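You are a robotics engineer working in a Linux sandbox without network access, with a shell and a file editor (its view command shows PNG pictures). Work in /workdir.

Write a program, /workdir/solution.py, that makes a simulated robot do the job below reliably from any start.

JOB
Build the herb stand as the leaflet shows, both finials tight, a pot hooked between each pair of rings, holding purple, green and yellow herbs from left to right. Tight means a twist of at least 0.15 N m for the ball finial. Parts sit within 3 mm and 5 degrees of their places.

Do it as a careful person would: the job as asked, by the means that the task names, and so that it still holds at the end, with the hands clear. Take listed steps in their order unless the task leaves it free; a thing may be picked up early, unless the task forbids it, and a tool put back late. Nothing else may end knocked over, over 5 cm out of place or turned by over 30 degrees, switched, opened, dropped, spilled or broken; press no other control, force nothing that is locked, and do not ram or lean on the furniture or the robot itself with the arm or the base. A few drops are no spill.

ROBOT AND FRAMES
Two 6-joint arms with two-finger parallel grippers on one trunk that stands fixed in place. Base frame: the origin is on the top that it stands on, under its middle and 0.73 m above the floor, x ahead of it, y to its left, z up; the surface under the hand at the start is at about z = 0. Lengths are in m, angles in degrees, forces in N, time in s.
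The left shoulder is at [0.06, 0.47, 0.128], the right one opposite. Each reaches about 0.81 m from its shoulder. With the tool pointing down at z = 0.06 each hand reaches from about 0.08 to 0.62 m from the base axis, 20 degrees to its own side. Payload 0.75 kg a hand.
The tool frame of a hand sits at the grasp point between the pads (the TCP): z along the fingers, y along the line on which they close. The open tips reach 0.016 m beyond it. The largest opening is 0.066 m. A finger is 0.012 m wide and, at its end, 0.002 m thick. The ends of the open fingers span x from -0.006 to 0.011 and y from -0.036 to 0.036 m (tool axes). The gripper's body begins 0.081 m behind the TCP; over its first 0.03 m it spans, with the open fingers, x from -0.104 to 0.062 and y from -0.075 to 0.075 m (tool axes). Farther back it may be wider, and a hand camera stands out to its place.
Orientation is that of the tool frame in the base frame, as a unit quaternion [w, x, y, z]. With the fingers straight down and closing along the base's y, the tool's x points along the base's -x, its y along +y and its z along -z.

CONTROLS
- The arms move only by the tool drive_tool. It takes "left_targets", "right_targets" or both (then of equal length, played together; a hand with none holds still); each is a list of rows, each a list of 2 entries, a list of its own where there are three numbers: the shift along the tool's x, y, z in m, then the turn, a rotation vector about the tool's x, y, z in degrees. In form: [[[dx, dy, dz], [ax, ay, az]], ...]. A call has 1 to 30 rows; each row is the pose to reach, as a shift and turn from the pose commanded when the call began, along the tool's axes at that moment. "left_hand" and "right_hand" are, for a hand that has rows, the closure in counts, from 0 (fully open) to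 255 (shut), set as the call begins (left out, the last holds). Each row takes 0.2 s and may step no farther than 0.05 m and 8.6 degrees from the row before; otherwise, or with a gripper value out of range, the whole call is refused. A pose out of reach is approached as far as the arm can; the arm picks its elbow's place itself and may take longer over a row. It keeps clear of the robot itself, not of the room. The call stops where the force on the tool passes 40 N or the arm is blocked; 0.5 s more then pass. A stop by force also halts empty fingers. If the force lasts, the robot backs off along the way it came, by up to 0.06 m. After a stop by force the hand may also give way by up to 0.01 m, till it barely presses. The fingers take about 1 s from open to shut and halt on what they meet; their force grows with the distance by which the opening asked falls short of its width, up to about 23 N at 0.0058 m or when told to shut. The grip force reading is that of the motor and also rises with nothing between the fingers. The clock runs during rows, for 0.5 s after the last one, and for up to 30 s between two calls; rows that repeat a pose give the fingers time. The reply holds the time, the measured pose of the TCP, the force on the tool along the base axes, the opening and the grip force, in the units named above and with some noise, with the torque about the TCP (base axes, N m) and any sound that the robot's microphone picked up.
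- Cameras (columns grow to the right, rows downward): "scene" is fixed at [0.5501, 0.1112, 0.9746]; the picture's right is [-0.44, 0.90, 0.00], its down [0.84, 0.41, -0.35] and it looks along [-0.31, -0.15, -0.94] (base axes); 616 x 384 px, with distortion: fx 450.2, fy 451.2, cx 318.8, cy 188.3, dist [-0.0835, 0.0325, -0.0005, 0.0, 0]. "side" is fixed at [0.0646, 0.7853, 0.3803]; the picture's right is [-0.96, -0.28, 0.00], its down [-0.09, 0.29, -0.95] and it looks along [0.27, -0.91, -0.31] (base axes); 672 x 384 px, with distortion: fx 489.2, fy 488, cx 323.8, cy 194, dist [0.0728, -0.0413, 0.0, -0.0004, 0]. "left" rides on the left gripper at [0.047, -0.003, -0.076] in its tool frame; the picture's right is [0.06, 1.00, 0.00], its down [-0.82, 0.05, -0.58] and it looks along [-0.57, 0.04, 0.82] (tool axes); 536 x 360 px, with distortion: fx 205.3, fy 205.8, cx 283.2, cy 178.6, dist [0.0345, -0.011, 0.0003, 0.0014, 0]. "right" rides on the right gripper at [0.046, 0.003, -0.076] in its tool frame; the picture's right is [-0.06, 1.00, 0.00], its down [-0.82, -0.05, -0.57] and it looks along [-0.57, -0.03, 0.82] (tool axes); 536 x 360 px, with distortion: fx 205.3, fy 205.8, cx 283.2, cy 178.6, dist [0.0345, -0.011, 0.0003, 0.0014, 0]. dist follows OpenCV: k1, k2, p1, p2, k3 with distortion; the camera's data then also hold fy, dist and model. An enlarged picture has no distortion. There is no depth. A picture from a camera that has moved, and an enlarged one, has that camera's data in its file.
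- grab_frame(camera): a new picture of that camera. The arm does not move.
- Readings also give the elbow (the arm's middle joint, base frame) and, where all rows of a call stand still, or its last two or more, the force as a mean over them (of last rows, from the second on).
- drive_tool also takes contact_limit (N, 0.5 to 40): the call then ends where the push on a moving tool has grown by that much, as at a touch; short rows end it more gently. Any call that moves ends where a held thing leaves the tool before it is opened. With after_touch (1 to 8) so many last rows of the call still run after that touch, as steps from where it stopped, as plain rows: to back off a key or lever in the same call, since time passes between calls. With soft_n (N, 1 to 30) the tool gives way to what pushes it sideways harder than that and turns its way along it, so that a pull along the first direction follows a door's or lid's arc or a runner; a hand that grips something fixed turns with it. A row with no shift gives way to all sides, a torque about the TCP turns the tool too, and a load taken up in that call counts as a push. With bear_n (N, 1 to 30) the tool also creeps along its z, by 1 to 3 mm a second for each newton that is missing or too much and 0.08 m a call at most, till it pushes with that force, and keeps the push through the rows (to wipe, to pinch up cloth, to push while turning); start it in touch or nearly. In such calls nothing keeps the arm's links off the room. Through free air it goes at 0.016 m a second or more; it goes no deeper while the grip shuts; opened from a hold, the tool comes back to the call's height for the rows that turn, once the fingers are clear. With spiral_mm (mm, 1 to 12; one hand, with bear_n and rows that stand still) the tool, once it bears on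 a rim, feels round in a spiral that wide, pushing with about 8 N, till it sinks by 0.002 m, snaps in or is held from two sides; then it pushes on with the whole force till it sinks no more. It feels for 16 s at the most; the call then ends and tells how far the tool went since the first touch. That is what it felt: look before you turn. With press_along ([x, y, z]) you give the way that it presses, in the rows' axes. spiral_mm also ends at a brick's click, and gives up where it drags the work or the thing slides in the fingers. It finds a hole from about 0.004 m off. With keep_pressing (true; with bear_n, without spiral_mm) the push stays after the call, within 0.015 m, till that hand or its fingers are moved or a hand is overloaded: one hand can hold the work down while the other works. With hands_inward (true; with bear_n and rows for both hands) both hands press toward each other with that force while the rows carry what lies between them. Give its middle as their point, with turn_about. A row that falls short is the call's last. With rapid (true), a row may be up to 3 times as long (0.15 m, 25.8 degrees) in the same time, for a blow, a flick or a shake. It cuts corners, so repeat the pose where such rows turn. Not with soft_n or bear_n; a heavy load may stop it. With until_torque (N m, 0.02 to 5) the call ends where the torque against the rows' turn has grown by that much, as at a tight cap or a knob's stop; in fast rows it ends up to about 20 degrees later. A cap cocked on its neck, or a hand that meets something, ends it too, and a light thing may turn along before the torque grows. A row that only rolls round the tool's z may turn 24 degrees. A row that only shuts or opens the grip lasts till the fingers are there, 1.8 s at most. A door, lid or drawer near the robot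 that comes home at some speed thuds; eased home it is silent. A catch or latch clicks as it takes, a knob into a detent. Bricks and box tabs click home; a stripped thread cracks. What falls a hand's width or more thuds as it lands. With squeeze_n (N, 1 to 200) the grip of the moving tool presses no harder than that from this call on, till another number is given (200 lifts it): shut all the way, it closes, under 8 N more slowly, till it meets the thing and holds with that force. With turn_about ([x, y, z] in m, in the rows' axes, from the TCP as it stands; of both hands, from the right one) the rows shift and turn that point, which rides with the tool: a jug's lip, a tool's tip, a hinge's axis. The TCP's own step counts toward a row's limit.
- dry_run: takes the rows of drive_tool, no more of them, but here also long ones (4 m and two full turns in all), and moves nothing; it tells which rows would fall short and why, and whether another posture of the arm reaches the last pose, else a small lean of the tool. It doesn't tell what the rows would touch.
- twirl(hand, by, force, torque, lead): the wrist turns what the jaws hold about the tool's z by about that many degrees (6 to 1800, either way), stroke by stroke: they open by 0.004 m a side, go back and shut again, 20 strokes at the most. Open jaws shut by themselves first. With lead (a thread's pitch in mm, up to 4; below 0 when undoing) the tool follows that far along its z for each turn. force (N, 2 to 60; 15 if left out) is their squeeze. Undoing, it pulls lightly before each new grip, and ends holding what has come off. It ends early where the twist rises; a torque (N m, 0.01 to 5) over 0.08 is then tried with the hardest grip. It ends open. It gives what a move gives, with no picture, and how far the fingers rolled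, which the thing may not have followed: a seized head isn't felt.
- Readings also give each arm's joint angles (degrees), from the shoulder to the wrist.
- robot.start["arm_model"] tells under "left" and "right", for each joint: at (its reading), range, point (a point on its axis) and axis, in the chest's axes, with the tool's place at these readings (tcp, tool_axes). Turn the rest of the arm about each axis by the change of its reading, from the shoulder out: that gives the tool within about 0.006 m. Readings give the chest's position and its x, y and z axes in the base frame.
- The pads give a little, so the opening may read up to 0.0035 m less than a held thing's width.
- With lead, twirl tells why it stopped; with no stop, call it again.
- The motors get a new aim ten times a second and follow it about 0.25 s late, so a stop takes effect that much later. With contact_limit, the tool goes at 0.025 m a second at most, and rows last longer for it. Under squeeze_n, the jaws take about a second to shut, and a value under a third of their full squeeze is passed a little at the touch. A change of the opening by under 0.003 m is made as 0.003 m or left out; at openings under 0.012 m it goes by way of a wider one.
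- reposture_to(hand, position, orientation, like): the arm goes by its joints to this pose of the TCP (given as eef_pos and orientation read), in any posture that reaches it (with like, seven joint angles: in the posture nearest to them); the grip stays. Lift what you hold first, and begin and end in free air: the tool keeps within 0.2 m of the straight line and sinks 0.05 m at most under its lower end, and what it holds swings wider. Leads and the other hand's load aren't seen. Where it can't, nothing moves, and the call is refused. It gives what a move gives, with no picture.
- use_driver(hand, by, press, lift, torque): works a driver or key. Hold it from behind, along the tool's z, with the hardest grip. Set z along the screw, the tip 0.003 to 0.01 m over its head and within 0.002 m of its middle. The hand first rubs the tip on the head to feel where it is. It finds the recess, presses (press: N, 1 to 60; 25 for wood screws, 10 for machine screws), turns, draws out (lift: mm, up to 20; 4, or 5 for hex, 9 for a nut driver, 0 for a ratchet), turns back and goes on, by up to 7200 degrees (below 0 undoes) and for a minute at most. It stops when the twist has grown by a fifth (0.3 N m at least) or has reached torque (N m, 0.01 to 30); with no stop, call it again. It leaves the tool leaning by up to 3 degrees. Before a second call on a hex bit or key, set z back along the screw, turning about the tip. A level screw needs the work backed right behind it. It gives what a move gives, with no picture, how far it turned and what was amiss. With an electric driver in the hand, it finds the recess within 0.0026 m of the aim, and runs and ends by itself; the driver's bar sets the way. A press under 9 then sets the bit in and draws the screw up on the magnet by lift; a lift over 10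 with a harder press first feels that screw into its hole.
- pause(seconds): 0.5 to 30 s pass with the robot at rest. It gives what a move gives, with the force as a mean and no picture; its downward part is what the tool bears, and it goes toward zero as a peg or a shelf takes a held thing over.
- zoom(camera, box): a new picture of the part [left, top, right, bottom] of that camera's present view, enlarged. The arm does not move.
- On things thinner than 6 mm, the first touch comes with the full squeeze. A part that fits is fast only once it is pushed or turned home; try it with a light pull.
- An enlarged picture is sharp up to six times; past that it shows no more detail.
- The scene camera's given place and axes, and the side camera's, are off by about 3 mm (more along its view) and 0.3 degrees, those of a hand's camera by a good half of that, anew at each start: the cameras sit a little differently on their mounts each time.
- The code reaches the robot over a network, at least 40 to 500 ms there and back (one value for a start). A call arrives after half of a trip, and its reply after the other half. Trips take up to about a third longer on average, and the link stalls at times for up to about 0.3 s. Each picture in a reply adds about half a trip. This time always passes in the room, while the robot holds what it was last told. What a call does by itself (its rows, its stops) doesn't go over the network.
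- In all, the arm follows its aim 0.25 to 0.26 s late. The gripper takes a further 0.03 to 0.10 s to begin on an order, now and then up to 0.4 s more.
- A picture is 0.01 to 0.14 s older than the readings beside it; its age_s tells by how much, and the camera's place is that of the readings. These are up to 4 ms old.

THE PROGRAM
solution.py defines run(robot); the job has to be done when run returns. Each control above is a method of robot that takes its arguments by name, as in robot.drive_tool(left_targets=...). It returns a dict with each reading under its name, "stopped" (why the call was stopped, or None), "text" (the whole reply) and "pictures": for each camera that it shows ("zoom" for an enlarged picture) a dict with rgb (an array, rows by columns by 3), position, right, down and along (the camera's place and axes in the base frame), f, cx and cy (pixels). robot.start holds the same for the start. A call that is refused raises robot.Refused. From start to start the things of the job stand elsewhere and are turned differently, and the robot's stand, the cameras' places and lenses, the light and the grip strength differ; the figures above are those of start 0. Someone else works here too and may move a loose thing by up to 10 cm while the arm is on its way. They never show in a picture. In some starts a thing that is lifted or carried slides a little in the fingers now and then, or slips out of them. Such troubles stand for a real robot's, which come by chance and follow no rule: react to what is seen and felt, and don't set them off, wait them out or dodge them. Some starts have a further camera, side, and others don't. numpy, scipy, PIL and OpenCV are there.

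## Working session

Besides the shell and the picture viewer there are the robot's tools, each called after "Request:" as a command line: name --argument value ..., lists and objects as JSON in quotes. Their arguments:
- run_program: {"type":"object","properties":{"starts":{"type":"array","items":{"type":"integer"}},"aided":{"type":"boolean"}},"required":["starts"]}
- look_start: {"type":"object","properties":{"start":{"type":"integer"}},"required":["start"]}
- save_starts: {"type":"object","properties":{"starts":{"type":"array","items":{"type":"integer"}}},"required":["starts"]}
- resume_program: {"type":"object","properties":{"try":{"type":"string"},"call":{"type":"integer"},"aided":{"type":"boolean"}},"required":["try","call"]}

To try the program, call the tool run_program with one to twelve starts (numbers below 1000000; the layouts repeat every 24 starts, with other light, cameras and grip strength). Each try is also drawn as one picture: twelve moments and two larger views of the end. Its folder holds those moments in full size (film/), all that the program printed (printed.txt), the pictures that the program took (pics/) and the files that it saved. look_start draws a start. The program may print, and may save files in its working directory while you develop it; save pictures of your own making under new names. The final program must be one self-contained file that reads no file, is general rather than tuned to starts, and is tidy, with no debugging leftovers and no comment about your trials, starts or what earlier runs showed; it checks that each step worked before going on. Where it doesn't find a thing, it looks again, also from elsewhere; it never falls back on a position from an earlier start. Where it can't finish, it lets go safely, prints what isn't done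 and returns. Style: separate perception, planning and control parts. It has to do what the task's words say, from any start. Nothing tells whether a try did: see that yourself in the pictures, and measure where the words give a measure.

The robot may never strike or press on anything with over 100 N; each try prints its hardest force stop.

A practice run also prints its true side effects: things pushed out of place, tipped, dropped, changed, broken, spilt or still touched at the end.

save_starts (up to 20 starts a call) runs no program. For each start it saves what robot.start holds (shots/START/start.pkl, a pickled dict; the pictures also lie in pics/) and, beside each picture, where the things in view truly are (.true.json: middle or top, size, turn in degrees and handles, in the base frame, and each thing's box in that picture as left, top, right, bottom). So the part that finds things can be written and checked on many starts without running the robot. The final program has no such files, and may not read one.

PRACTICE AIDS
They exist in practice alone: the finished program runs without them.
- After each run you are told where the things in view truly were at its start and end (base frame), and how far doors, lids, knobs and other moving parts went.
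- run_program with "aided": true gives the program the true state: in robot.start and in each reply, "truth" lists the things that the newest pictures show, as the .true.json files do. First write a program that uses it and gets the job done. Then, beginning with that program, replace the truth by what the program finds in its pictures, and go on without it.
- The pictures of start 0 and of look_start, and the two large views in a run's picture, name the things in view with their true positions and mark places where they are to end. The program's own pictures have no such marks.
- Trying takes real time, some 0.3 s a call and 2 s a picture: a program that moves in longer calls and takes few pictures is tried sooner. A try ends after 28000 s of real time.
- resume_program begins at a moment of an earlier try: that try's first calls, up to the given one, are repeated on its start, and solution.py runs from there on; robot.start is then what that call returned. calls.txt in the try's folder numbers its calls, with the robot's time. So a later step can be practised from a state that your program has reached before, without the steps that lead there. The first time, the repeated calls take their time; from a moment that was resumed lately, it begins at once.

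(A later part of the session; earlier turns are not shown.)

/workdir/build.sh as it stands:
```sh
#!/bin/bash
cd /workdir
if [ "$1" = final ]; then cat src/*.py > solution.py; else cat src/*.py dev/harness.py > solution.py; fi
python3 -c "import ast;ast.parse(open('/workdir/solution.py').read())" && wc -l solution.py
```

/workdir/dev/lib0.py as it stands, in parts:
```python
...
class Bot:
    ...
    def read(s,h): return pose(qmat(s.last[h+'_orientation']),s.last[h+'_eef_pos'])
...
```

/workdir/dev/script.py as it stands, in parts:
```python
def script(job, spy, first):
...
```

```bash
cd /workdir; cat dev/script.py; grep -rn "def compare" dev src_c4 --include=*.py | head; cat src/a_basics.py src/b_solids.py src/c_kin.py
```

```text
def script(job, spy, first):
    last = CONF.get('last', 99)
    try:
        if first == 0:
            checkpoint(job, 0); job.scout.survey(); compare(job, spy)
        for k, seat in enumerate(job.leaflet_steps(), 1):
            if k < first: seat.part = job.seats[k - 1].part; continue
            job.seats = job.seats[:k - 1]
            checkpoint(job, k)
            if k > last: return
            print(f'=== step {k} {seat.name} at call {spy.n} t {spy.t}')
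            job.seats.append(seat); job.fill(seat)
        checkpoint(job, k + 1)
    except Trouble as t:
        print('STOPPED', t)
    job.stand_back(); print('UNDONE', job.undone())
dev/script_main.py:1:def compare(job, spy):
"""Builds the herb stand of the leaflet with two arms.

Parts of this file, in order: rigid-body helpers, the shapes of the things, perception,
planning, control, and the steps of the job.
"""
import contextlib
import copy
import itertools
import math

import cv2
import numpy as np
from scipy.spatial import ConvexHull
from scipy.spatial.transform import Rotation

# ======================================================================================
# Rigid-body helpers
# ======================================================================================

MM = 0.001
DEG = math.pi / 180
X, Y, Z = np.eye(3)
HANDS = ("left", "right")
SIDE = {"left": 1.0, "right": -1.0}
OTHER = {"left": "right", "right": "left"}
DOWN = np.diag([-1.0, 1.0, -1.0])


def unit(v):
    v = np.asarray(v, float)
    return v / np.maximum(np.linalg.norm(v, axis=-1, keepdims=True), 1e-12)


def turn(axis, degrees):
    return Rotation.from_rotvec(unit(axis) * degrees * DEG).as_matrix()


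def rotvec(rotation):
    return Rotation.from_matrix(rotation).as_rotvec()


def pose(position=(0, 0, 0), rotation=None):
    t = np.eye(4)
    t[:3, 3] = position
    if rotation is not None:
        t[:3, :3] = rotation
    return t


def inverse(t):
    return pose(-t[:3, :3].T @ t[:3, 3], t[:3, :3].T)


def apply(t, points):
    return np.asarray(points, float) @ t[:3, :3].T + t[:3, 3]


def shifted(t, shift):
    return pose(t[:3, 3] + shift, t[:3, :3])


def nudge(t, twist):
    """The pose t after a small shift and turn, both given in its own axes."""
    return t @ pose(twist[:3], Rotation.from_rotvec(twist[3:]).as_matrix())


def twist_to(a, b):
    """The twist for which nudge(a, twist) is b."""
    d = inverse(a) @ b
    return np.concatenate([d[:3, 3], rotvec(d[:3, :3])])


def apart(a, b):
    """Distance in m and angle in degrees between two poses."""
    d = twist_to(a, b)
    return float(np.linalg.norm(d[:3])), float(np.linalg.norm(d[3:]) / DEG)


def angle_between(a, b):
    return math.acos(float(np.clip(unit(a) @ unit(b), -1, 1))) / DEG


def heading(v):
    return math.atan2(v[1], v[0]) / DEG


def wrap(degrees, period=360.0):
    return (degrees + period / 2) % period - period / 2


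def spread(shift_mm, turn_deg):
    """A covariance of a pose from standard deviations along and about its own axes."""
    s = np.concatenate([np.broadcast_to(shift_mm, 3) * MM, np.broadcast_to(turn_deg, 3) * DEG])
    return np.diag(s ** 2)


def pointing_down(yaw=0.0, lean=0.0):
    """Tool axes for fingers that point down, leant toward the camera's side, then yawed."""
    return turn(Z, yaw) @ turn(Y, lean) @ DOWN

# ======================================================================================
# Shapes of the things, as unions of convex solids (mm)
# ======================================================================================

BLACK, BROWN, WHITE, PINE, STEEL, BRASS, RIM, HOLLOW, CLAY, LEAF, PAPER, PALE, UNKNOWN = range(13)


class Solid:
    """The convex hull of some points, given in mm."""

    def __init__(self, points, tone, shown=True):
        self.points, self.tone, self.shown = np.asarray(points, float) * MM, tone, shown
        hull = ConvexHull(self.points)
        keys = np.round(hull.equations * [1, 1, 1, 10], 4) + 0.0
        _, first, face = np.unique(keys, axis=0, return_index=True, return_inverse=True)
        self.planes, face = hull.equations[first], face.ravel()
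        ends, faces = [], []
        for i, (corners, neighbours) in enumerate(zip(hull.simplices, hull.neighbors)):
            for k, j in enumerate(neighbours):
                if i < j and face[i] != face[j]:
                    ends.append(np.delete(corners, k))
                    faces.append((face[i], face[j]))
        self.ends, self.faces = np.array(ends), np.array(faces)
        self.triangles = self.points[hull.simplices]
        self.low, self.high = self.points.min(0), self.points.max(0)


class Shape:
    """Solids that move as one; richness scales how many points of its outline are looked at."""

    def __init__(self, solids, richness=1):
        self.solids, self.richness = solids, richness
        self.centres = np.array([s.points.mean(0) for s in solids])
        self.radii = np.array([np.linalg.norm(s.points - c, axis=1).max() for s, c in zip(solids, self.centres)])
        self.tones = np.array([s.tone for s in solids])
        self.planes = np.concatenate([s.planes for s in solids])
        first = np.cumsum([0] + [len(s.planes) for s in solids])
        self.edge_faces = np.concatenate([s.faces + n for s, n in zip(solids, first)])
        self.edge_ends = np.concatenate([s.points[s.ends] for s in solids])
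        self.edge_solid = np.concatenate([np.full(len(s.ends), k) for k, s in enumerate(solids)])
        self.edge_shown = np.array([s.shown for s in solids])[self.edge_solid]
        self.points = np.concatenate([s.points for s in solids])
        self.low, self.high = self.points.min(0), self.points.max(0)
        self.middle = (self.low + self.high) / 2

    def skin(self, spacing):
        """Points spread over the surface, about that far apart."""
        points = []
        for a, b, c in np.concatenate([s.triangles for s in self.solids]):
            n = int(np.ptp([a, b, c], axis=0).max() / spacing * 2) + 1
            i, j = np.array([(i, j) for i in range(n + 1) for j in range(n + 1 - i)]).T / n
            points.append(a + np.outer(i, b - a) + np.outer(j, c - a))
        points = np.concatenate([self.points] + points)
        return points[np.unique(np.round(points / spacing), axis=0, return_index=True)[1]]


def box(x, y, half_x, half_y, bottom, top, bevel=0.0):
    """Corner points of a box, with its edges bevelled if so wished."""
    middle, half = np.array([x, y, (bottom + top) / 2]), np.array([half_x, half_y, (top - bottom) / 2])
    signs = np.array(list(itertools.product((-1, 1), repeat=3)))
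    if not bevel:
        return middle + signs * half
    return np.concatenate([middle + signs * (half - bevel * (1 - axis)) for axis in np.eye(3)])


def lathe(profile, axis=2, at=(0, 0, 0), sides=24):
    """Points of a turned shape; the profile lists (radius, place along the axis)."""
    a = np.arange(sides) * 2 * math.pi / sides
    rings = np.concatenate([np.c_[r * np.cos(a), r * np.sin(a), np.full(sides, float(h))] for r, h in profile])
    return np.roll(rings, axis - 2, axis=1) + at


def strip(profile, half_width):
    """Points of a profile in x and z, drawn out along y."""
    return np.array([(x, s * half_width, z) for x, z in profile for s in (1, -1)], float)


def hidden(points):
    """A solid that only blocks the view and the way."""
    return Solid(points, UNKNOWN, shown=False)


BOTH = (1, -1)
BOARD_TOP, FOOT_TOP = 8.0, 28.0
SOCKET_X, SOCKET_Y, SOCKET_TOP, SLOT_X, SLOT_TOP = 25.0, 145.0, 56.0, -40.0, 40.0
HOLDER_X, HOLDER_Y, HOLDER_TOP, PLATE_HOLDER_X, BEARER_TOP = 80.0, 225.0, 33.0, 115.0, 17.9
COLLAR_TOP, SHOULDER, STUD_TOP, EYE_HEIGHT = 69.0, 130.0, 156.0, 16.0
RINGS, POT_PLACES = (14, 74, 102), (88.0, 0.0, -88.0)
POT_RIM, HOOK_X, HOOK_UNDERSIDE, BALL_MIDDLE = 58.2, 37.5, 78.8, 23.0

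TABLE = Shape([Solid(box(300, 0, 330, 545, -30, 0), PINE, shown=False)])
WALLS = Shape([hidden(box(300, s * 640, 600, 52, -30, 900)) for s in BOTH])
PLINTHS = Shape([hidden(lathe([(56, 0), (56, 60), (40, 130)], sides=10)),
                 hidden(np.concatenate([lathe([(28, 120)], sides=8), lathe([(70, 700)], at=(-240, 0, 0), sides=8)]))]
                + [hidden(lathe(profile, at=(60, s * 470, 0), sides=10)) for s in BOTH
                   for profile in ([(112, 0), (112, 18)], [(68, 0), (68, 85), (58, 220)])]
                + [hidden(box(-60, s * 470, 70, 62, 0, 60)) for s in BOTH])
BOARD = Shape([Solid(box(-20, 0, 155, 360, BOARD_TOP - 0.3, BOARD_TOP), WHITE),
               Solid(box(PLATE_HOLDER_X, 0, 12.2, 34.9, 7, 19.9), PINE), hidden(box(PLATE_HOLDER_X, 0, 5.5, 34.95, 7, 19.95))]
              + [Solid(box(HOLDER_X, s * HOLDER_Y, 19.9, 19.9, 7, HOLDER_TOP), PINE) for s in BOTH]
              + [hidden(box(HOLDER_X, s * HOLDER_Y, 9, 9, 30, HOLDER_TOP + 0.05)) for s in BOTH]
              + [Solid(box(-124.8, s * 44, 44.8, 5, 7, BEARER_TOP), PINE) for s in BOTH], richness=2)
FOOT = Shape([Solid(box(0, 0, 60, 175, 8.2, FOOT_TOP, 2.4), BROWN)]
             + [Solid(box(*wall, FOOT_TOP - 0.3, SLOT_TOP, 0.5), BLACK) for s in BOTH
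                for wall in ((SLOT_X + s * 6.6, 0, 3, 49.9), (SLOT_X, s * 46.9, 4.1, 3))]
             + [Solid(box(SOCKET_X, s * SOCKET_Y, 22, 22, 27, FOOT_TOP + 0.35), BLACK) for s in BOTH]
             + [Solid(box(SOCKET_X, s * SOCKET_Y, 12.55, 12.55, 26, SOCKET_TOP, 0.4), BLACK) for s in BOTH], richness=3)
LEAFLET = Shape([Solid(strip([(-96.5, 2), (-94, 0), (58, 263), (55.5, 265)], 210), PAPER),
                 hidden(strip([(-85, 0), (96, 0), (48, 235)], 185))])
POST = Shape([Solid(box(0, 0, 7, 7, 0, SHOULDER - 0.5, 0.5), BLACK), Solid(box(0, 0, 10.9, 10.9, 65.5, COLLAR_TOP), BLACK),
              Solid(lathe([(3.8, 120), (3.8, STUD_TOP - 0.8), (2.8, STUD_TOP + 0.2)], sides=16), STEEL)])
PLATE = Shape([Solid(box(0, 0, 3, 43, 0, 36, 0.6), BLACK)])
SQUARE_RAIL = Shape([Solid(box(0, 0, 6, 134, -7.2, 7.2), BLACK)]
                    + [Solid(box(*wall, -7.9, 7.9), BLACK) for s, t in itertools.product(BOTH, BOTH)
                       for wall in ((t * 9.8, s * SOCKET_Y, 2.15, 11.95), (0, s * SOCKET_Y + t * 9.8, 11.95, 2.15))], richness=2)
ROUND_RAIL = Shape([Solid(lathe([(5.9, -136), (5.9, 136)], axis=1), BLACK)]
                   + [Solid(lathe([(11, -8), (11, 8)], at=(0, s * SOCKET_Y, 0)), BLACK) for s in BOTH]
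                   + [Solid(lathe([(6, -2), (7.8, -0.7), (7.8, 0.7), (6, 2)], 1, (0, s * y, 0), 16), BRASS)
                      for s in BOTH for y in RINGS], richness=2)
FINIAL = Shape([Solid(lathe([(11.2, 0), (9.1, 13)]), BLACK),
                Solid(lathe([(9.1, 13), (13.5, 18.1), (14, 27.7), (11.4, 33.3), (6.4, 36.4), (0.5, 37)]), BLACK)])
POT = Shape([Solid(lathe([(20.5, 0), (27.8, POT_RIM - 1.5)]), STEEL),
             Solid(lathe([(28.4, POT_RIM - 1.5), (28.4, POT_RIM)], sides=32), RIM),
             Solid(lathe([(25, POT_RIM - 1), (25, POT_RIM + 0.05)], sides=32), HOLLOW)]
            + [Solid(strip(profile, 9.9), STEEL) for profile in (
                [(28.1, 1.5), (30.9, 1.5), (30.9, 79), (28.1, 79)], [(28.1, 79), (31, 82.1), (44, 82.1), (46.8, 79)],
                [(46.8, 79), (44, 79), (44, 67), (46.8, 67)], [(44, 67), (46.8, 67), (49.4, 63.7), (47.2, 62.7)])])
HERB = Shape([Solid(lathe([(16.3, 0), (22.2, 47)]), CLAY),
              Solid(lathe([(21, 48), (23.7, 62), (23.7, 86), (16, 100), (3.5, 104.5)], sides=12), LEAF)])

# The gripper in tool axes; a finger is given from its pad's face.
BLADE = np.array([(7.75, 0.15, 17.1), (7.75, 1.8, 17.1), (-2.15, 0.15, 17.1), (-2.15, 1.8, 17.1), (-24.5, 6.1, -48.4),
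                  (-23.5, 16.1, -48.4), (19.1, 7.5, -38.4), (19.1, 25.1, -38.4)])
KNUCKLE = np.concatenate([lathe([(11.5, 4), (11.5, 27)], 1, (21.5, 0, -56), 8), box(2, 18, 28, 10, -81, -58)])
FINGERS = {s: Shape([Solid(BLADE * [1, s, 1], BLACK), hidden(KNUCKLE * [1, s, 1])]) for s in BOTH}
PALM = Shape([hidden(box(0, 0, 36, 72, -100, -81)), hidden(box(0, 0, 30, 32, -215, -100)),
              hidden(strip([(-104, -120), (-88, -96), (-30, -125), (-30, -155), (-70, -150)], 26)),
              hidden(strip([(64, -76), (34, -96), (30, -125), (66, -100)], 22))])
UPPER_ARM = Shape([hidden(box(0, 0, 45, 35, -20, 340))])
FOREARM = Shape([hidden(box(0, 0, 32, 38, -30, 325))])
PAD_X, FINGER_TIP, WIDEST = 2.8 * MM, 17.1 * MM, 66 * MM


class Grasp:
    """Where the tool is in a thing's axes when it holds the thing; sizes are given in mm."""

    def __init__(self, point, closing, approach, depth, width, opening, lean=0.0, cost=0.0, centred=False):
        """The pads meet at the point, which lies that deep beyond the TCP; the tool leans about the closing line."""
        axes = np.column_stack([np.cross(closing, approach), closing, approach]) @ turn(Y, lean)
        self.point = np.array([0 if centred else PAD_X, 0, depth * MM])
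        self.tool = pose(np.array(point) * MM - axes @ self.point, axes)
        self.width, self.opening, self.cost = width * MM, opening * MM, cost

    def catches(self, gap):
        """Whether shut fingers at this gap have the thing between them."""
        return max(0.4 * self.width - 0.0005, self.width - 0.012) < gap < self.width + 0.006


class Kind:
    """A sort of part: its shape, the ways it rests, its symmetry, and how it may be held."""

    def __init__(self, name, shape, hues, rests, spins, grasps, keys):
        """A rest is a turn from upright, and the step and range of the headings that look different."""
        self.name, self.shape, self.hues, self.grasps = name, shape, hues, grasps
        self.rests = [pose(-Z * (shape.points @ r[2]).min(), r) for r, _, _ in rests]
        self.headings = [np.arange(0, span, step) for _, step, span in rests]
        self.spins = np.array([pose(rotation=turn(Z, 360 * k / spins)) for k in range(spins)])
        self.round = spins > 4
        self.keys = np.array(keys, float) * MM
        self.skin = shape.skin(7 * MM)


def leans(most, step=15):
    return range(-most, most + 1, step)


def wall_grasps():
    """Grasps of a pot's wall, one finger inside and one outside, away from the hook."""
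    for around, side, lean in itertools.product(range(90, 271, 30), BOTH, leans(30)):
        axes = turn(Z, around) @ turn(Y, 6)
        yield Grasp(turn(Z, around) @ [24.6, 0, POT_RIM - 10], side * axes[:, 0], -axes[:, 2], 7, 3, 24, lean)


UPRIGHT = np.eye(3)
EYES = [(0, s * SOCKET_Y, 0) for s in BOTH]
FOOT_KIND = Kind("foot", FOOT, {BROWN: "brown"}, [(UPRIGHT, 6, 180)], 1, [], [(0, 0, 0)])
POSTS = Kind("post", POST, {BLACK: "dark"}, [(UPRIGHT, 45, 90), (turn(Y, 85.5), 6, 360), (turn(Y, 93.2), 6, 360)], 4,
             [Grasp((0, 0, 95), Y, -Z, 6, 14, 36, a, max(0, -a) / 30) for a in leans(60)], box(0, 0, 7, 7, 0, 0)[::2])
PLATES = Kind("name plate", PLATE, {BLACK: "dark"}, [(UPRIGHT, 8, 180), (turn(Y, 90), 10, 360)], 2,
              [Grasp((0, 0, 28), X, -Z, 9, 6, 28, a) for a in leans(45)], [(0, s * 43, 0) for s in BOTH])
SQUARE_RAILS = Kind("square rail", SQUARE_RAIL, {BLACK: "dark"}, [(UPRIGHT, 2, 180)], 2,
                    [Grasp((0, 0, 0), X, -Z, 10, 12, 34, a) for a in leans(40, 10)], EYES)
ROUND_RAILS = Kind("round rail", ROUND_RAIL, {BLACK: "dark", BRASS: "brass"}, [(UPRIGHT, 2, 180)], 2,
                   [Grasp((0, 0, 0), turn(Y, roll) @ X, turn(Y, roll) @ -Z, 9, 12, 34, a, abs(roll) / 60)
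                    for a in leans(40, 10) for roll in (0, -12, 12, -24, 24)], EYES)
FINIALS = Kind("finial", FINIAL, {BLACK: "dark"}, [(UPRIGHT, 360, 360), (turn(Y, 87), 30, 360)], 24,
               [Grasp((0, 0, BALL_MIDDLE), Y, -Z, 8, 27.5, 44, a, centred=True) for a in leans(90)]
               + [Grasp((0, 0, 18.5), s * Z, X, 9, 37, 54, cost=0.5) for s in BOTH], [(0, 0, 0)])
POTS = Kind("pot", POT, {HOLLOW: "grey"}, [(UPRIGHT, 360, 360)], 1,
            list(wall_grasps()), [(HOOK_X, s * 10, 65) for s in BOTH])
HERBS = Kind("herb", HERB, {CLAY: "dark", LEAF: "leaf"}, [(UPRIGHT, 360, 360), (turn(Y, 86), 20, 360)], 24,
             [Grasp((0, 0, 74), Y, -Z, 6, 43, 64, a, 1.0 if 0 < a < 60 else 0.0) for a in leans(90)], [(0, 0, 0)])
RAILS = (SQUARE_RAILS, ROUND_RAILS)
# ======================================================================================
# The model of the arms and of the workplace
# ======================================================================================

def about_z(a):
    c, s, o = np.cos(a), np.sin(a), np.zeros_like(a)
    return np.stack([c, -s, o, s, c, o, o, o, o + 1], -1).reshape(np.shape(a) + (3, 3))


def about_y(a):
    c, s, o = np.cos(a), np.sin(a), np.zeros_like(a)
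    return np.stack([c, o, s, o, o + 1, o, -s, o, c], -1).reshape(np.shape(a) + (3, 3))


class Kinematics:
    """One arm: waist, shoulder, elbow and a spherical wrist. Joint angles are in degrees."""

    USED = [0, 1, 3, 4, 5, 6]

    def __init__(self, model, chest):
        points = np.array(model["point"], float)
        upper = points[3] - points[1]
        self.shoulder = points[1] + np.array(chest, float)
        self.sense = float(np.sign(model["axis"][0][2]))
        self.upper = float(np.linalg.norm(upper))
        self.fore = float(np.linalg.norm(points[5] - points[3]))
        self.hand = float(np.linalg.norm(np.array(model["tcp"]) - points[5]))
        outward = about_z(self.sense * model["at"][0] * DEG) @ X
        self.crook = math.atan2(upper @ outward, upper[2]) - model["at"][1] * DEG
        self.limits = np.array(model["range"], float)[self.USED]
        self.limits[2, 0] = self.crook / DEG + 10

    def links(self, q):
        """Elbow, wrist and tool pose for joint angles (one set or many)."""
        q = np.asarray(q, float) * DEG
        waist = about_z(self.sense * q[..., 0])
        elbow = self.shoulder + self.upper * (waist @ about_y(q[..., 1] + self.crook))[..., 2]
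        forearm = waist @ about_y(q[..., 1] + q[..., 2])
        wrist = elbow + self.fore * forearm[..., 2]
        axes = forearm @ about_z(self.sense * q[..., 3]) @ about_y(q[..., 4]) @ about_z(self.sense * q[..., 5])
        tool = np.zeros(q.shape[:-1] + (4, 4))
        tool[..., :3, :3], tool[..., :3, 3], tool[..., 3, 3] = axes, wrist + self.hand * axes[..., 2], 1
        return elbow, wrist, tool

    def forward(self, q):
        return self.links(q)[2]

    def solve(self, tool):
        """Joint angles for tool poses, elbow up and wrist not flipped; see slack for whether they hold."""
        axes = tool[..., :3, :3]
        to = tool[..., :3, 3] - self.hand * axes[..., 2] - self.shoulder
        azimuth = np.arctan2(to[..., 1], to[..., 0])
        span = np.linalg.norm(to, axis=-1)
        bend = np.arccos(np.clip((span ** 2 - self.upper ** 2 - self.fore ** 2) / (2 * self.upper * self.fore), -1, 1))
        lean = np.arccos(to[..., 2] / span) - np.arctan2(self.fore * np.sin(bend), self.upper + self.fore * np.cos(bend))
        w = np.swapaxes(about_z(azimuth) @ about_y(lean + bend), -1, -2) @ axes
        roll, pitch = np.arctan2(w[..., 1, 2], w[..., 0, 2]), np.arccos(np.clip(w[..., 2, 2], -1, 1))
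        spin = np.arctan2(w[..., 2, 1], -w[..., 2, 0])
        return np.stack([self.sense * azimuth, lean - self.crook, bend + self.crook,
                         self.sense * roll, pitch, self.sense * spin], -1) / DEG

    def slack(self, q):
        """Degrees left to the nearest joint limit or to the straight wrist; below zero if past it."""
        room = np.minimum(q - self.limits[:, 0], self.limits[:, 1] - q).min(-1)
        return np.minimum(room, np.minimum(q[..., 4] - 15, 110 - np.abs(q[..., 3])))
```

```bash
cd /workdir; cat src/h_ctrl.py src/i_job.py
```

```text
# ======================================================================================
# Control: driving an arm
# ======================================================================================

FULL_SQUEEZE = 200


class Trouble(Exception):
    """A step did not go as planned; it may be tried anew."""


class NoWay(Trouble):
    """An arm can't get to a pose."""


class Unseen(Trouble):
    """A held part can't be made out in the pictures."""


class Lost(Trouble):
    """A part is not where it was thought to be."""

    def __init__(self, part, how):
        super().__init__(f"the {part.name} {how}")
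        self.part = part


class Arm:
    """Drives one arm to true poses.

    Each joint trails its aim by a sag, and by its friction times a drag that goes from -1 to 1
    with the way the joint last moved. Both are followed from the readings while the arm is free.
    """

    FRICTION = np.array([0.12, 0.65, 0.35, 0.15, 0.25, 0.25])

    def __init__(self, robot, world, planner, name):
        self.robot, self.world, self.planner, self.name = robot, world, planner, name
        self.limb = world.limbs[name]
        self.command, self.wanted, self.free = self.limb.read, self.limb.q, True
        self.sag, self.drag = np.zeros(6), np.zeros(6)
        self.reply = robot.start

    @property
    def pose(self):
        return self.limb.hand.world

    @property
    def aim(self):
        return self.limb.kin.solve(self.command)

    @property
    def rolled(self):
        """The last joint's angle about the tool's z."""
        return self.limb.kin.sense * self.aim[5]

    @property
    def twist(self):
        """The torque that resists a roll about the tool's z."""
        return -float(np.dot(self.reply[f"{self.name}_torque"], self.pose[:3, 2]))

    def observe(self, dragged=False):
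        """Splits how far the joints trail into sag and drag; the drag is known for the joints that just moved."""
        lag = self.aim - self.limb.q
        self.drag = np.where(dragged, self.drag, np.clip((lag - self.sag) / self.FRICTION, -1, 1))
        self.sag, self.wanted = lag - self.FRICTION * self.drag, self.limb.q

    def resume(self):
        """Takes up the command anew after the robot has changed it by itself."""
        self.wanted, self.free = self.limb.q, False
        self.command = self.limb.kin.forward(self.wanted + self.sag + self.FRICTION * self.drag)
        if "is now the measured one" in self.reply["text"]:
            self.command = self.limb.read

    def send(self, twists, **options):
        """Sends twists from the commanded pose as the rows of one call; gives the reason if it was stopped."""
        rows = [[t[:3].tolist(), (t[3:] / DEG).tolist()] for t in twists]
        try:
            self.reply = self.robot.drive_tool(**{f"{self.name}_targets": rows}, **options)
        except self.robot.Refused as refusal:
            raise Trouble(f"a move of the {self.name} arm was refused: {refusal}") from refusal
        for hand, limb in self.world.limbs.items():
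            limb.note(tool_pose(self.reply, hand), self.reply[f"{hand}_finger_gap"])
        self.command = nudge(self.command, twists[-1])
        if self.reply["stopped"]:
            self.resume()
        if self.limb.held is not None and self.limb.gap < self.limb.held.grasp.width * 0.4 - 0.0005:
            raise Lost(self.limb.held, f"has left the {self.name} hand")
        return self.reply["stopped"]

    def play(self, aims, **options):
        """Sends aims for the joints."""
        poses = list(self.limb.kin.forward(np.array(aims)))
        if apart(self.command, poses[0])[0] > 0.045 or apart(self.command, poses[0])[1] > 8:
            poses[:1] = line(self.command, poses[0], 0.03)
        while poses:
            twists = [twist_to(self.command, p) for p in poses[:30]]
            twists = list(itertools.takewhile(lambda t: np.linalg.norm(t[3:]) < 150 * DEG, twists))
            poses = poses[len(twists):]
            if self.send(twists, **options):
                raise Trouble(f"the {self.name} arm was stopped: {self.reply['stopped']}")

    def run(self, path, free=True, **options):
        """Moves through joint readings; free tells that the hand touches nothing at the end."""
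        if self.free:
            self.observe()
        aims, stroke = [], np.zeros(6)
        for q in path:
            step, self.wanted = q - self.wanted, q
            self.drag = np.clip(self.drag + step / 0.15, -1, 1)
            stroke = np.where(stroke * step < 0, step, stroke + step)
            aims.append(q + self.sag + self.FRICTION * self.drag)
        self.free = False
        self.play(aims, **options)
        if free:
            self.free = True
            self.observe(np.abs(stroke) > 0.5)

    def paced(self, legs, speed=0.03):
        """Rows along legs of joint readings, which slow down at the end of each leg."""
        rows = []
        for leg in legs:
            tools = self.limb.kin.forward(leg)
            steps = [apart(a, b) for a, b in zip(tools, tools[1:])]
            marks = np.cumsum([0] + [max(distance / speed, angle / 6, 1e-6) for distance, angle in steps])
            if marks[-1] > 0.01:
                count = math.ceil(marks[-1])
                at = np.linspace(0, marks[-1], count + 1)[1:]
                at = np.r_[at[:-1], marks[-1] - np.array([0.4, 0]) * marks[-1] / count]
                rows += list(np.array([np.interp(at, marks, joint) for joint in leg.T]).T)
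        return rows or [legs[-1][-1]]

    def closure(self, gap):
        return {} if gap is None else {f"{self.name}_hand": int(round(255 * (1 - min(gap / WIDEST, 1))))}

    def travel(self, goal, gap=None, but=()):
        """Goes to a pose by a way that is clear of all things."""
        way = self.planner.way_to(self.name, goal, max(gap or 0, self.limb.gap), but)
        if way is None:
            raise NoWay(f"the {self.name} arm has no clear way")
        self.run(self.paced(way), **self.closure(gap))

    @property
    def meant(self):
        """The pose that the hand would have if nothing were in its way."""
        return self.pose if self.free else self.limb.true_pose(self.wanted)

    def slide(self, goal, speed=0.015, free=True, **options):
        """Goes straight to a pose."""
        q = self.limb.joints_for(np.concatenate([self.meant[None], line(self.meant, goal, 0.005)]))
        if self.limb.kin.slack(q[-1]) < min(-1, self.limb.kin.slack(q[0])):
            raise NoWay(f"the {self.name} arm can't reach that far")
        self.run(self.paced([q], speed), free, **options)

    def miss(self, goal, points):
        """How far points that ride with the tool are from where they would be at the goal: across, and in height."""
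        off = apply(self.pose, points) - apply(goal, points)
        return np.linalg.norm(off[:, :2], axis=1).max(), np.abs(off[:, 2]).max()

    def settle(self, goal, points, tolerance, leeway=2.5 * MM):
        """Comes down on a pose again and again, so that friction always acts alike, till the points are in place."""
        for attempt in range(12):
            now, wanted = apply(self.pose, points), apply(goal, points)
            middle, gain = now.mean(0), 1.0 if attempt == 0 else 0.6
            shift = (wanted.mean(0) - middle) * [1, 1, self.miss(goal, points)[1] > leeway]
            spin = rotvec(goal[:3, :3] @ self.pose[:3, :3].T)
            spin[:2] *= np.linalg.norm(spin[:2]) > 0.6 * DEG
            command = pose(middle + gain * shift, Rotation.from_rotvec(gain * spin).as_matrix()) @ pose(-middle) @ self.command
            self.play(self.limb.kin.solve(np.array([shifted(command, Z * 0.007 * share) for share in (1, 1, 0.5, 0.2, 0)])))
            self.free = True
            across, height = self.miss(goal, points)
            if across < tolerance * (1 + 0.1 * attempt) and height < leeway:
                break

    def sink(self, depth, speed=0.003):
        """Moves the command straight down and leaves all else as it is, so that a settled hand stays true."""
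        if self.free:
            self.observe()
        self.wanted, self.free = self.limb.joints_for(shifted(self.meant, -Z * depth)), False
        shares = np.linspace(0, 1, math.ceil(abs(depth) / speed) + 1)[1:]
        self.play(self.limb.kin.solve(np.array([shifted(self.command, -Z * depth * share) for share in shares])))

    def roll(self, degrees, step=20, **options):
        """Turns the last joint alone, about the tool's z; tells whether something stopped it."""
        shares = np.linspace(0, 1, math.ceil(abs(degrees) / step + 0.001) + 1)[1:]
        stopped = self.send(np.outer(shares, np.r_[0, 0, 0, Z * degrees * DEG]), **options)
        self.wanted = np.r_[self.wanted[:5], self.limb.q[5]]
        return bool(stopped)

    def grip(self, gap, **options):
        """Opens or shuts the fingers where the hand is."""
        self.play([self.aim] * 5, **self.closure(gap), **options)

# ======================================================================================
# The job: finding the parts
# ======================================================================================

KIT = {ROUND_RAILS: 1, SQUARE_RAILS: 1, POSTS: 2, PLATES: 1, POTS: 3, HERBS: 3, FINIALS: 2}
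HOLDERS = [(POSTS, (HOLDER_X, s * HOLDER_Y, BOARD_TOP)) for s in BOTH] + [(PLATES, (PLATE_HOLDER_X, 0, BOARD_TOP))]
COLOURS = ("purple", "green", "yellow")


class Scout:
    """Moves the arms out of the way or to good viewpoints, and has the eyes find what is missing."""

    def __init__(self, world, eyes, arms):
        self.world, self.eyes, self.arms = world, eyes, arms

    def park(self, hand):
        arm, goal = self.arms[hand], pose((0.34, SIDE[hand] * 0.45, 0.3), pointing_down())
        if apart(arm.pose, goal)[0] > 0.04:
            arm.travel(goal, None if arm.limb.held else WIDEST)

    def park_both(self):
        """Parks the hands; one may have to wait till the other is out of its way."""
        with contextlib.suppress(NoWay):
            self.park("left")
        self.park("right")
        self.park("left")

    def watch(self, hand, points, but=()):
        """Brings a free hand to where it has a good view of some points; tells whether it got there."""
        for tool in self.arms[hand].planner.vantages(hand, points, but)[:5]:
            with contextlib.suppress(NoWay):
                self.arms[hand].travel(tool, WIDEST)
                return True
        return False

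    def viewpoints(self):
        """Yields camera after camera: the fixed ones with the arms parked, then the hands' from over the table."""
        self.park_both()
        yield from (camera for camera in ("scene", "side", "scene") if camera in self.eyes.whole)
        for hand in HANDS:
            for x, y in ((0.24, 0.3), (0.36, 0.3), (0.33, 0.14), (0.2, 0.1)):
                with contextlib.suppress(NoWay):
                    self.arms[hand].travel(pose((x, SIDE[hand] * y, 0.28), pointing_down(0, 15)))
                    if self.world.board is not None:
                        self.eyes.look([hand])
                    yield hand
            self.park(hand)

    def survey(self):
        world, eyes = self.world, self.eyes
        eyes.find_mounts()
        camera = next((camera for camera in self.viewpoints() if eyes.find_board(camera)), None)
        if camera is None:
            raise Trouble("the foot of the stand is not to be seen")
        eyes.find_leaflet([eyes.shoot(camera)])
        for kind, home in HOLDERS:
            part = Part(kind, world.board.world @ pose(np.array(home) * MM))
            part.doubt_on_floor(0.6, 1.5)
            if (eyes.presence(camera, part) or 0) > eyes.SURE:
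                world.parts.append(part)
        self.search()
        for hand in HANDS:
            for at, yaw in (((-0.08, 0.14, 0.23), 0), ((-0.03, 0.2, 0.24), -90)):
                with contextlib.suppress(NoWay):
                    self.arms[hand].travel(world.board.world @ pose(np.multiply(at, [1, SIDE[hand], 1]), pointing_down(SIDE[hand] * yaw)))
                    eyes.look([hand])
            self.park(hand)

    def missing(self):
        return {kind: count - len(self.world.of_kind(kind)) for kind, count in KIT.items() if len(self.world.of_kind(kind)) < count}

    def search(self):
        """Looks for the parts of the kit whose places aren't known."""
        world = self.world
        for round_, camera in enumerate(self.viewpoints()):
            view = self.eyes.shoot(camera)
            if camera == "side":
                self.eyes.orient([view], view.camera)
            for kind, count in self.missing().items():
                likely = kind in RAILS and round_ == 0
                near = apply(world.board.world, (-0.125 if likely else 0, 0, 0))
                self.eyes.spot(camera, view, kind, count, near, 0.15 if likely else 0.7)
            if not self.missing():
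                break
        herbs = [herb for herb in world.of_kind(HERBS) if herb.colour is None]
        left = [colour for colour in COLOURS if colour not in [herb.colour for herb in world.of_kind(HERBS)]]
        names = max(itertools.permutations(left, len(herbs)), key=lambda order: sum(h.bloom.get(c, 0.1) for h, c in zip(herbs, order)))
        for herb, colour in zip(herbs, names):
            herb.colour = colour

    def review(self):
        """With the arms parked, checks that the foot and the loose parts are still where they were, and looks for those that aren't."""
        self.park_both()
        self.eyes.follow_foot("scene")
        for part in self.world.loose():
            part.doubt_on_floor(2, 1 if part.kind in RAILS else 4, 2)
            share = self.eyes.presence("scene", part)
            if share is not None and share < 0.45:
                self.world.parts.remove(part)
        if self.missing():
            self.search()
```

```bash
cd /workdir; cat src/j_job.py
```

```text
# ======================================================================================
# The job: taking parts up and setting them down
# ======================================================================================

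class Handler:
    def __init__(self, world, eyes, planner):
        self.world, self.eyes, self.planner = world, eyes, planner

    def pick(self, arm, part, grasp, start):
        """Takes a part up. Gives False if it was found a little elsewhere, so that the plan has to be made anew."""
        limb, kind = arm.limb, part.kind
        part.local = part.local @ self.planner.rate(part, start, [arm.name], [grasp], spare=0)[arm.name, grasp][1]
        planned, back = part.world, pose(-Z * standoff(kind, grasp))
        arm.travel(planned @ grasp.tool @ back, grasp.opening)
        part.doubt_on_floor(2.5, 1 if kind in RAILS else 4, 2)
        if part not in self.eyes.look([arm.name], [part], [(arm.name, part.corners())]):
            raise Lost(part, "is not where it was")
        moved, turned = apart(planned, part.world)
        if moved > 0.008 or turned > 15 or not self.planner.rate(part, Place(part.world, start.way), [arm.name], [grasp], spare=0.5):
            return False
        arm.slide(part.world @ grasp.tool @ back)
        arm.slide(part.world @ grasp.tool @ pose(-Z * 0.005))
        part.doubt_on_floor(1, 0.3 if kind in RAILS else 2, 1.5)
        self.eyes.look([arm.name], [part])
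        arm.settle(part.world @ grasp.tool, [grasp.point], 0.8 * MM, 1.5 * MM)
        arm.grip(0.0, squeeze_n=FULL_SQUEEZE)
        if not grasp.catches(limb.gap):
            arm.grip(grasp.opening)
            arm.slide(arm.pose @ back)
            raise Lost(part, "was not caught")
        part.ride_on(limb.hand)
        part.grasp, limb.held = grasp, part
        off = twist_to(pose(grasp.point), part.local @ grasp.tool @ pose(grasp.point)) * [1, 0, 1, 0, 1, 0]
        part.local = nudge(pose(grasp.point), off) @ pose(-grasp.point) @ inverse(grasp.tool)
        arm.slide(shifted(arm.pose, start.way[0]), 0.01)
        self.check_hold(arm)
        return True

    def check_hold(self, arm, scale=1.0, also=(), close_ups=(), watchers=()):
        """Looks how the held part lies in the fingers."""
        part = arm.limb.held
        for widening in (1, 4):
            part.doubt_in_hand(max(scale * widening, widening - 1))
            if part in self.eyes.look([arm.name, *watchers], [part, *also], close_ups):
                return
        raise Unseen(f"the {part.name} is not to be seen in the {arm.name} hand")

    def open_hand(self, arm):
        part, grasp = arm.limb.held, arm.limb.held.grasp
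        part.ride_on(None)
        part.grasp = arm.limb.held = None
        arm.grip(grasp.opening)

    def let_go(self, arm):
        back = standoff(arm.limb.held.kind, arm.limb.held.grasp)
        self.open_hand(arm)
        arm.slide(arm.pose @ pose(-Z * back))

    def put_down(self, arm, place):
        part, spin = arm.limb.held, self.planner.spin_for(arm.name, place)
        if spin is None:
            raise NoWay(f"the {arm.name} arm can't set the {part.name} down as it is held")
        at = place.at @ spin
        arm.travel(shifted(at, Z * 0.014) @ inverse(part.local))
        with contextlib.suppress(Unseen):
            self.check_hold(arm)
        arm.settle(shifted(at, Z * 0.005) @ inverse(part.local), [part.grasp.point], 2 * MM, 2 * MM)
        arm.sink(part.world[2, 3] - at[2, 3] + 0.001)
        self.let_go(arm)
        part.put(at)
        part.doubt_on_floor(2, 4, 2)
        if part not in self.eyes.look([arm.name], [part]):
            raise Lost(part, "did not stay where it was put")

    def set_aside(self, arm):
        """Puts a held part down wherever it can be done."""
        for place in self.planner.resting_places(arm.limb.held):
            with contextlib.suppress(NoWay):
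                return self.put_down(arm, place)
        raise NoWay(f"there is no place to set the {arm.limb.held.name} down")


# ======================================================================================
# The job: fitting parts
# ======================================================================================

class Fitter:
    """Brings a held part into its seat by eye, while the free hand watches from the side."""

    HOVER = 0.004
    SWING, THREAD_PITCH, RUNNING_SQUEEZE = 165.0, 0.00125, 10
    BINDING_TWIST, AIMED_TWIST, LEAST_TWIST = 0.08, 0.3, 0.2

    def __init__(self, eyes, planner, scout, handler):
        self.eyes, self.planner, self.scout, self.handler = eyes, planner, scout, handler
        self.watchers = []

    def fit(self, arm, seat):
        part, other = arm.limb.held, OTHER[arm.name]
        spin = self.planner.spin_for(arm.name, seat.place())
        if spin is None:
            raise NoWay(f"the {part.name} can't be fitted as it is held")
        seat.spin = spin
        arm.travel(seat.above(seat.top) @ inverse(part.local))
        self.watchers = [other] if self.scout.watch(other, self.spots(part, other), [part, *seat.mates]) else []
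        try:
            for gate, tolerance in seat.gates:
                self.enter(arm, part, seat, gate, tolerance)
            if part.kind is FINIALS:
                self.screw_on(arm, part, seat)
            else:
                self.lower_home(arm, part, seat)
        except Trouble as trouble:
            if arm.limb.held is not None and not isinstance(trouble, Lost):
                arm.slide(shifted(arm.pose, Z * (seat.top - seat.height(part).min())), 0.008)
            raise
        self.inspect(arm, part, seat)
        self.scout.park(other)

    def spots(self, part, hand):
        """Points round those of a part's key points that lie on a hand's side."""
        keys = apply(part.world, part.kind.keys)
        side = SIDE[hand] * keys[:, 1]
        return np.concatenate([key + box(0, 0, 0.02, 0.02, -0.025, 0.025) for key in keys[side > side.max() - 0.1]])

    def look_at_seat(self, arm, seat, scale):
        """Looks closely at a held part and at what it is to meet."""
        part = arm.limb.held
        close_ups = [(hand, self.spots(part, hand)) for hand in self.watchers]
        for hand in HANDS if part.kind in RAILS else [arm.name]:
            spot = self.spots(part, hand)
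            cameras = [arm.name, "scene"] if part.kind in RAILS else [arm.name]
            close_ups += [(camera, spot) for camera in cameras if self.eyes.faces(camera, spot.mean(0))]
        for mate in seat.mates:
            mate.doubt(mate.world, 0.2, 0.15)
        self.handler.check_hold(arm, scale, seat.mates, close_ups, self.watchers)

    def align(self, arm, part, seat, height, tolerance):
        """Brings a held part to just over an opening."""
        for round_ in range(4):
            self.look_at_seat(arm, seat, 1.0 if round_ == 0 else 0.3)
            goal, keys = seat.above(height) @ inverse(part.local), apply(part.local, part.kind.keys)
            across, up = arm.miss(goal, keys)
            if round_ and across < 1.5 * tolerance and up < 0.003:
                return
            far = across > 0.004 or up > 0.005
            if far:
                arm.slide(goal, 0.006)
            arm.settle(goal, keys, tolerance)
            if tolerance > 1 * MM and across < 0.008:
                return

    def pass_gate(self, arm, part, seat, gate):
        """Lowers a held part through an opening; tells whether it went."""
        for step in (seat.height(part).max() - gate + 0.004, 0.003, 0.003):
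            arm.sink(step)
            if seat.height(part).max() < gate - seat.entry:
                break
        self.look_at_seat(arm, seat, 0.5)
        return seat.height(part).max() < gate - 0.7 * seat.entry

    def enter(self, arm, part, seat, gate, tolerance):
        for _ in range(5):
            self.align(arm, part, seat, gate + self.HOVER, tolerance)
            if self.pass_gate(arm, part, seat, gate):
                return
            arm.slide(shifted(arm.pose, Z * (gate + 2 * self.HOVER - seat.height(part).min())), 0.008)
        raise Trouble(f"the {part.name} would not go in")

    def lower_home(self, arm, part, seat):
        """Lowers a held part the rest of the way, till its seat bears it, and lets it go."""
        if seat.height(part).mean() > 0.008:
            arm.slide(seat.above(0.005) @ inverse(part.local), 0.005, False)
        for _ in range(3):
            before = seat.height(part).mean()
            arm.sink(np.clip(before + 0.001, 0.002, 0.006))
            if seat.height(part).mean() < 0.0005 or before - seat.height(part).mean() < 0.0008:
                break
        self.handler.let_go(arm)

    def screw_on(self, arm, part, seat):
        """Runs a finial down its stud, stroke by stroke, and tightens it."""
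        grasp, jams = part.grasp, 0
        self.scout.park(OTHER[arm.name])
        self.watchers = []
        arm.roll(-self.SWING - arm.rolled)
        for _ in range(18):
            height, before = seat.height(part).max(), arm.rolled
            bound = arm.roll(self.SWING - before, until_torque=self.BINDING_TWIST)
            sunk = self.THREAD_PITCH * (arm.rolled - before) / 360
            if arm.limb.held is part:
                self.handler.open_hand(arm)
            else:
                arm.grip(grasp.opening)
            part.put(seat.above(max(height - sunk, 0)))
            jams = jams + 1 if bound and height > 0.004 else 0
            arm.roll((self.SWING if jams > 1 else -self.SWING) - arm.rolled)
            self.centre_over(arm, part, grasp, sunk)
            if bound and not jams and self.tighten(arm, grasp):
                return arm.slide(arm.pose @ pose(-Z * standoff(part.kind, grasp)))
            arm.grip(0.0, squeeze_n=self.RUNNING_SQUEEZE)
            if not grasp.catches(arm.limb.gap):
                raise Lost(part, "has come off its stud")
            if jams > 1:
                arm.roll(-self.SWING - arm.rolled)
        raise Trouble(f"the {part.name} would not tighten")

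    def centre_over(self, arm, part, grasp, sunk):
        """Follows a finial down its stud with the open hand, and keeps the hand on its axis."""
        arm.sink(max(sunk, 0.0001))
        part.doubt(part.world, (0.5, 0.5, 1.5), 0.5)
        self.eyes.look([arm.name], [part])
        goal = pose(apply(part.world, grasp.tool[:3, 3]), pointing_down(heading(-arm.pose[:3, 0])))
        across, up = arm.miss(goal, [grasp.point])
        if across > 0.0012 or up > 0.003 or angle_between(arm.pose[:3, 2], -Z) > 2:
            arm.settle(goal, [grasp.point], 0.7 * MM, 1.5 * MM)

    def tighten(self, arm, grasp):
        """Turns a finial on in small steps till the wrist feels the twist; tells whether it did. Ends with the hand open."""
        arm.roll(5, 2)
        idle, most = arm.twist, 0.0
        arm.grip(0.0, squeeze_n=FULL_SQUEEZE)
        for _ in range(25):
            arm.roll(3, 1)
            most = max(most, arm.twist - idle)
            if most >= self.AIMED_TWIST:
                break
        arm.grip(grasp.opening)
        return most >= self.LEAST_TWIST

    def inspect(self, arm, part, seat):
        """Looks whether a part that was let go sits in its place; if so, it belongs to the stand from now on."""
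        hands, seen = [arm.name, *self.watchers], False
        for scale in (1, 3):
            part.put(seat.above(0))
            part.doubt(part.world, np.array([1, 1, 2]) * scale, 1.5 * scale)
            seen = part in self.eyes.look(hands, [part], [(hand, part.corners()) for hand in hands])
            if seen and seat.holds(part):
                part.ride_on(self.eyes.world.foot)
                seat.part = part
                return
        raise Trouble(f"the {part.name} does not sit right") if seen else Lost(part, "did not stay in its place")


# ======================================================================================
# The job: the leaflet's steps
# ======================================================================================

STEPS = ("left post", "right post", "name plate", "square rail", "round rail", "left finial", "right finial",
         "left pot", "middle pot", "right pot", "purple herb", "green herb", "yellow herb")


class Job:
    ATTEMPTS = 9

    def __init__(self, robot):
        self.world = world = World(robot.start)
        self.eyes, self.planner = Eyes(robot, world), Planner(world)
        self.arms = {hand: Arm(robot, world, self.planner, hand) for hand in HANDS}
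        self.scout = Scout(world, self.eyes, self.arms)
        self.handler = Handler(world, self.eyes, self.planner)
        self.fitter = Fitter(self.eyes, self.planner, self.scout, self.handler)
        self.seats = []

    def leaflet_steps(self):
        """Yields the seats in the leaflet's order; each is worked out from the parts that are in place by then."""
        foot, posts, pots = self.world.foot, [], []
        for s in BOTH:
            yield (seat := Seat("post", POSTS, foot, (SOCKET_X, s * SOCKET_Y, FOOT_TOP), [(SOCKET_TOP - FOOT_TOP, 0.35)]))
            posts.append(seat.part)
        yield Seat("name plate", PLATES, foot, (SLOT_X, 0, FOOT_TOP), [(SLOT_TOP - FOOT_TOP, 0.35)])
        yield RailSeat("square rail", SQUARE_RAILS, foot, (0, 0, FOOT_TOP + COLLAR_TOP + 8),
                       [(STUD_TOP - COLLAR_TOP, 1.2), (SHOULDER - COLLAR_TOP, 0.35)], posts)
        yield (rail := RailSeat("round rail", ROUND_RAILS, foot, (0, 0, FOOT_TOP + SHOULDER + 8), [(STUD_TOP - SHOULDER, 0.4)], posts))
        for post in posts:
            yield StudSeat("finial", FINIALS, post, (0, 0, SHOULDER + EYE_HEIGHT - STUD_TOP), [(STUD_TOP - SHOULDER - EYE_HEIGHT, 0.4)], [post])
        for y in POT_PLACES:
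            yield (seat := HookSeat("pot", POTS, rail.part, (-HOOK_X, y, 5.9 - HOOK_UNDERSIDE), [(17, 0.6)], [rail.part]))
            pots.append(seat.part)
        for pot, colour in zip(pots, COLOURS):
            yield Seat(f"{colour} herb", HERBS, pot, (0, 0, 2), [(POT_RIM - 2, 1.2)], [pot], colour)

    def advance(self, seat):
        """Brings a part to a seat, or one leg of the way."""
        self.scout.review()
        goal, loose = seat.place(), [p for p in self.world.loose() if p.kind is seat.kind and p.colour == seat.colour]
        for part in sorted(loose, key=lambda p: np.linalg.norm(p.middle - goal.at[:3, 3])):
            astray = np.linalg.norm((part.world - goal.at)[:2, 3]) < 0.03
            start = Place(part.world, [Z * (seat.top if astray else 0.045 if part.kind is POSTS else 0.03)])
            if leg := self.planner.route(part, start, goal):
                break
        else:
            raise Trouble(f"no grasp brings a {seat.name} to its place" if loose else f"no {seat.name} is to be found")
        hand, grasp, place = leg
        try:
            if not self.handler.pick(self.arms[hand], part, grasp, start):
                return
            if place is goal:
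                self.fitter.fit(self.arms[hand], seat)
            else:
                self.handler.put_down(self.arms[hand], place)
        except Trouble:
            self.planner.failures.append((hand, grasp))
            raise

    def forget(self, part):
        """Gives up a part that is lost, so that it will be looked for."""
        for limb in self.world.limbs.values():
            if limb.held is part:
                limb.held = None
        self.world.parts.remove(part)

    def free_hands(self):
        """Sets down what a hand still holds after a step went wrong."""
        for hand, arm in self.arms.items():
            if arm.limb.held is not None:
                self.scout.park(OTHER[hand])
                self.handler.set_aside(arm)

    def fill(self, seat):
        self.planner.failures.clear()
        for _ in range(self.ATTEMPTS):
            try:
                self.free_hands()
                self.advance(seat)
            except Trouble as trouble:
                print(f"{seat.name}: {trouble}")
                if isinstance(trouble, Lost):
                    self.forget(trouble.part)
            if seat.part is not None:
                return
        raise Trouble(f"the {seat.name} could not be fitted")

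    def build(self):
        self.scout.survey()
        for seat in self.leaflet_steps():
            self.seats.append(seat)
            self.fill(seat)

    def stand_back(self):
        """Sets down whatever is held, and takes the hands clear of the stand."""
        for _ in range(3):
            try:
                self.free_hands()
            except Lost as loss:
                self.forget(loss.part)
            except Trouble as trouble:
                print(trouble)
        for _ in range(2):
            with contextlib.suppress(Trouble):
                self.scout.park_both()

    def undone(self):
        return STEPS[sum(seat.part is not None for seat in self.seats):]


def run(robot):
    job = Job(robot)
    try:
        job.build()
    except Trouble as trouble:
        print(f"Stopped: {trouble}.")
    finally:
        job.stand_back()
        print(f"Not done: {', '.join(job.undone())}." if job.undone() else "The herb stand is built.")
```

```bash
cd /workdir; sed -n 1,14p dev/script_main.py; python3 - <<'E'
s=open('dev/script_main.py').read()
i=s.index('def script')
open('dev/script.py','r+').close()
t=open('dev/script.py').read()
open('dev/script.py','w').write(s[:i]+t)
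E
cat dev/script.py | head -20; ./build.sh; cat dev/show.sh
```

```text
def compare(job, spy):
    w = job.world
    if not spy.truth: return
    T = {t['name']: t for t in spy.truth}; f = np.array(T['herb stand foot']['centre']) * [1, 1, 0]; off = w.board.world[:3, 3] - f
    print('anchor off', off * 1000, heading(w.board.world[:3, 0]), 'leaflet', None if w.leaflet is None else (w.leaflet.world[:2, 3] - off[:2] - T['leaflet']['centre'][:2]) * 1000)
    for p in w.parts:
        t = min(spy.truth, key=lambda t: np.linalg.norm(p.middle - off - t['centre']))
        print('  ', p.name, '~', t['name'], np.round((p.middle - off - t['centre']) * 1000, 1), 'yaw', round(wrap(heading(p.world[:3, 0]) - t['yaw'] - 90)) if p.kind in (POTS, SQUARE_RAILS, ROUND_RAILS) else '', 'tilt', round(angle_between(p.world[:3, 2], Z)), t['tilt'], {k: round(v, 2) for k, v in (getattr(p, 'bloom', None) or {}).items()} or '')
def at(x, y, z): return pose(np.array([x, y, z]) * MM)
def steps(job):
    w = job.world
    near = lambda kind, p: min((q for q in w.of_kind(kind) if q.seat is None), key=lambda q: np.linalg.norm(q.middle - p[:3, 3]))
    def do(seat): job.install(near(seat.kind, seat.where()), seat)
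    posts = lambda: sorted(w.of_kind(POSTS), key=lambda p: -p.middle[1])
def compare(job, spy):
    w = job.world
    if not spy.truth: return
    T = {t['name']: t for t in spy.truth}; f = np.array(T['herb stand foot']['centre']) * [1, 1, 0]; off = w.board.world[:3, 3] - f
    print('anchor off', off * 1000, heading(w.board.world[:3, 0]), 'leaflet', None if w.leaflet is None else (w.leaflet.world[:2, 3] - off[:2] - T['leaflet']['centre'][:2]) * 1000)
    for p in w.parts:
        t = min(spy.truth, key=lambda t: np.linalg.norm(p.middle - off - t['centre']))
        print('  ', p.name, '~', t['name'], np.round((p.middle - off - t['centre']) * 1000, 1), 'yaw', round(wrap(heading(p.world[:3, 0]) - t['yaw'] - 90)) if p.kind in (POTS, SQUARE_RAILS, ROUND_RAILS) else '', 'tilt', round(angle_between(p.world[:3, 2], Z)), t['tilt'], {k: round(v, 2) for k, v in (getattr(p, 'bloom', None) or {}).items()} or '')
def at(x, y, z): return pose(np.array([x, y, z]) * MM)
def steps(job):
    w = job.world
    near = lambda kind, p: min((q for q in w.of_kind(kind) if q.seat is None), key=lambda q: np.linalg.norm(q.middle - p[:3, 3]))
    def do(seat): job.install(near(seat.kind, seat.where()), seat)
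    posts = lambda: sorted(w.of_kind(POSTS), key=lambda p: -p.middle[1])
    yield job.survey
    for s in BOTH: yield lambda: do(Seat('socket', POSTS, w.foot, at(SOCKET_X, s * SOCKET_Y, FOOT_TOP), [SOCKET_TOP - FOOT_TOP]))
    yield lambda: do(Seat('slot', PLATES, w.foot, at(SLOT_X, 0, FOOT_TOP), [SLOT_TOP - FOOT_TOP]))
    yield lambda: do(RailSeat('collars', SQUARE_RAILS, w.foot, at(0, 0, FOOT_TOP + COLLAR_TOP + 8), [STUD_TOP - COLLAR_TOP, SHOULDER - COLLAR_TOP], posts(), .4))
    yield lambda: do(RailSeat('studs', ROUND_RAILS, w.foot, at(0, 0, FOOT_TOP + SHOULDER + 8), [STUD_TOP - SHOULDER], posts(), .4))
def script(job, spy, first):
2270 solution.py
#!/bin/bash
# show.sh RUN [from-pattern] [to-pattern] : compact log
sed -n "/${2:-.}/,\$p" /workdir/runs/$1/dev.txt | sed "/${3:-@@@}/,\$d" | grep -av '^ *File\|^ *[~^]\|^left_\|^right_\|^chest\|^t:\|^left j\|^right j\|^$\|^fingers rolled\|^strokes\|^stopped' | sed 's/  */ /g; s/\[ /[/g; s/np.float64//g; s/ look / /; s/marks/m/; s/square /sq/g; s/round /r/g' | cut -c1-${W:-170}
```

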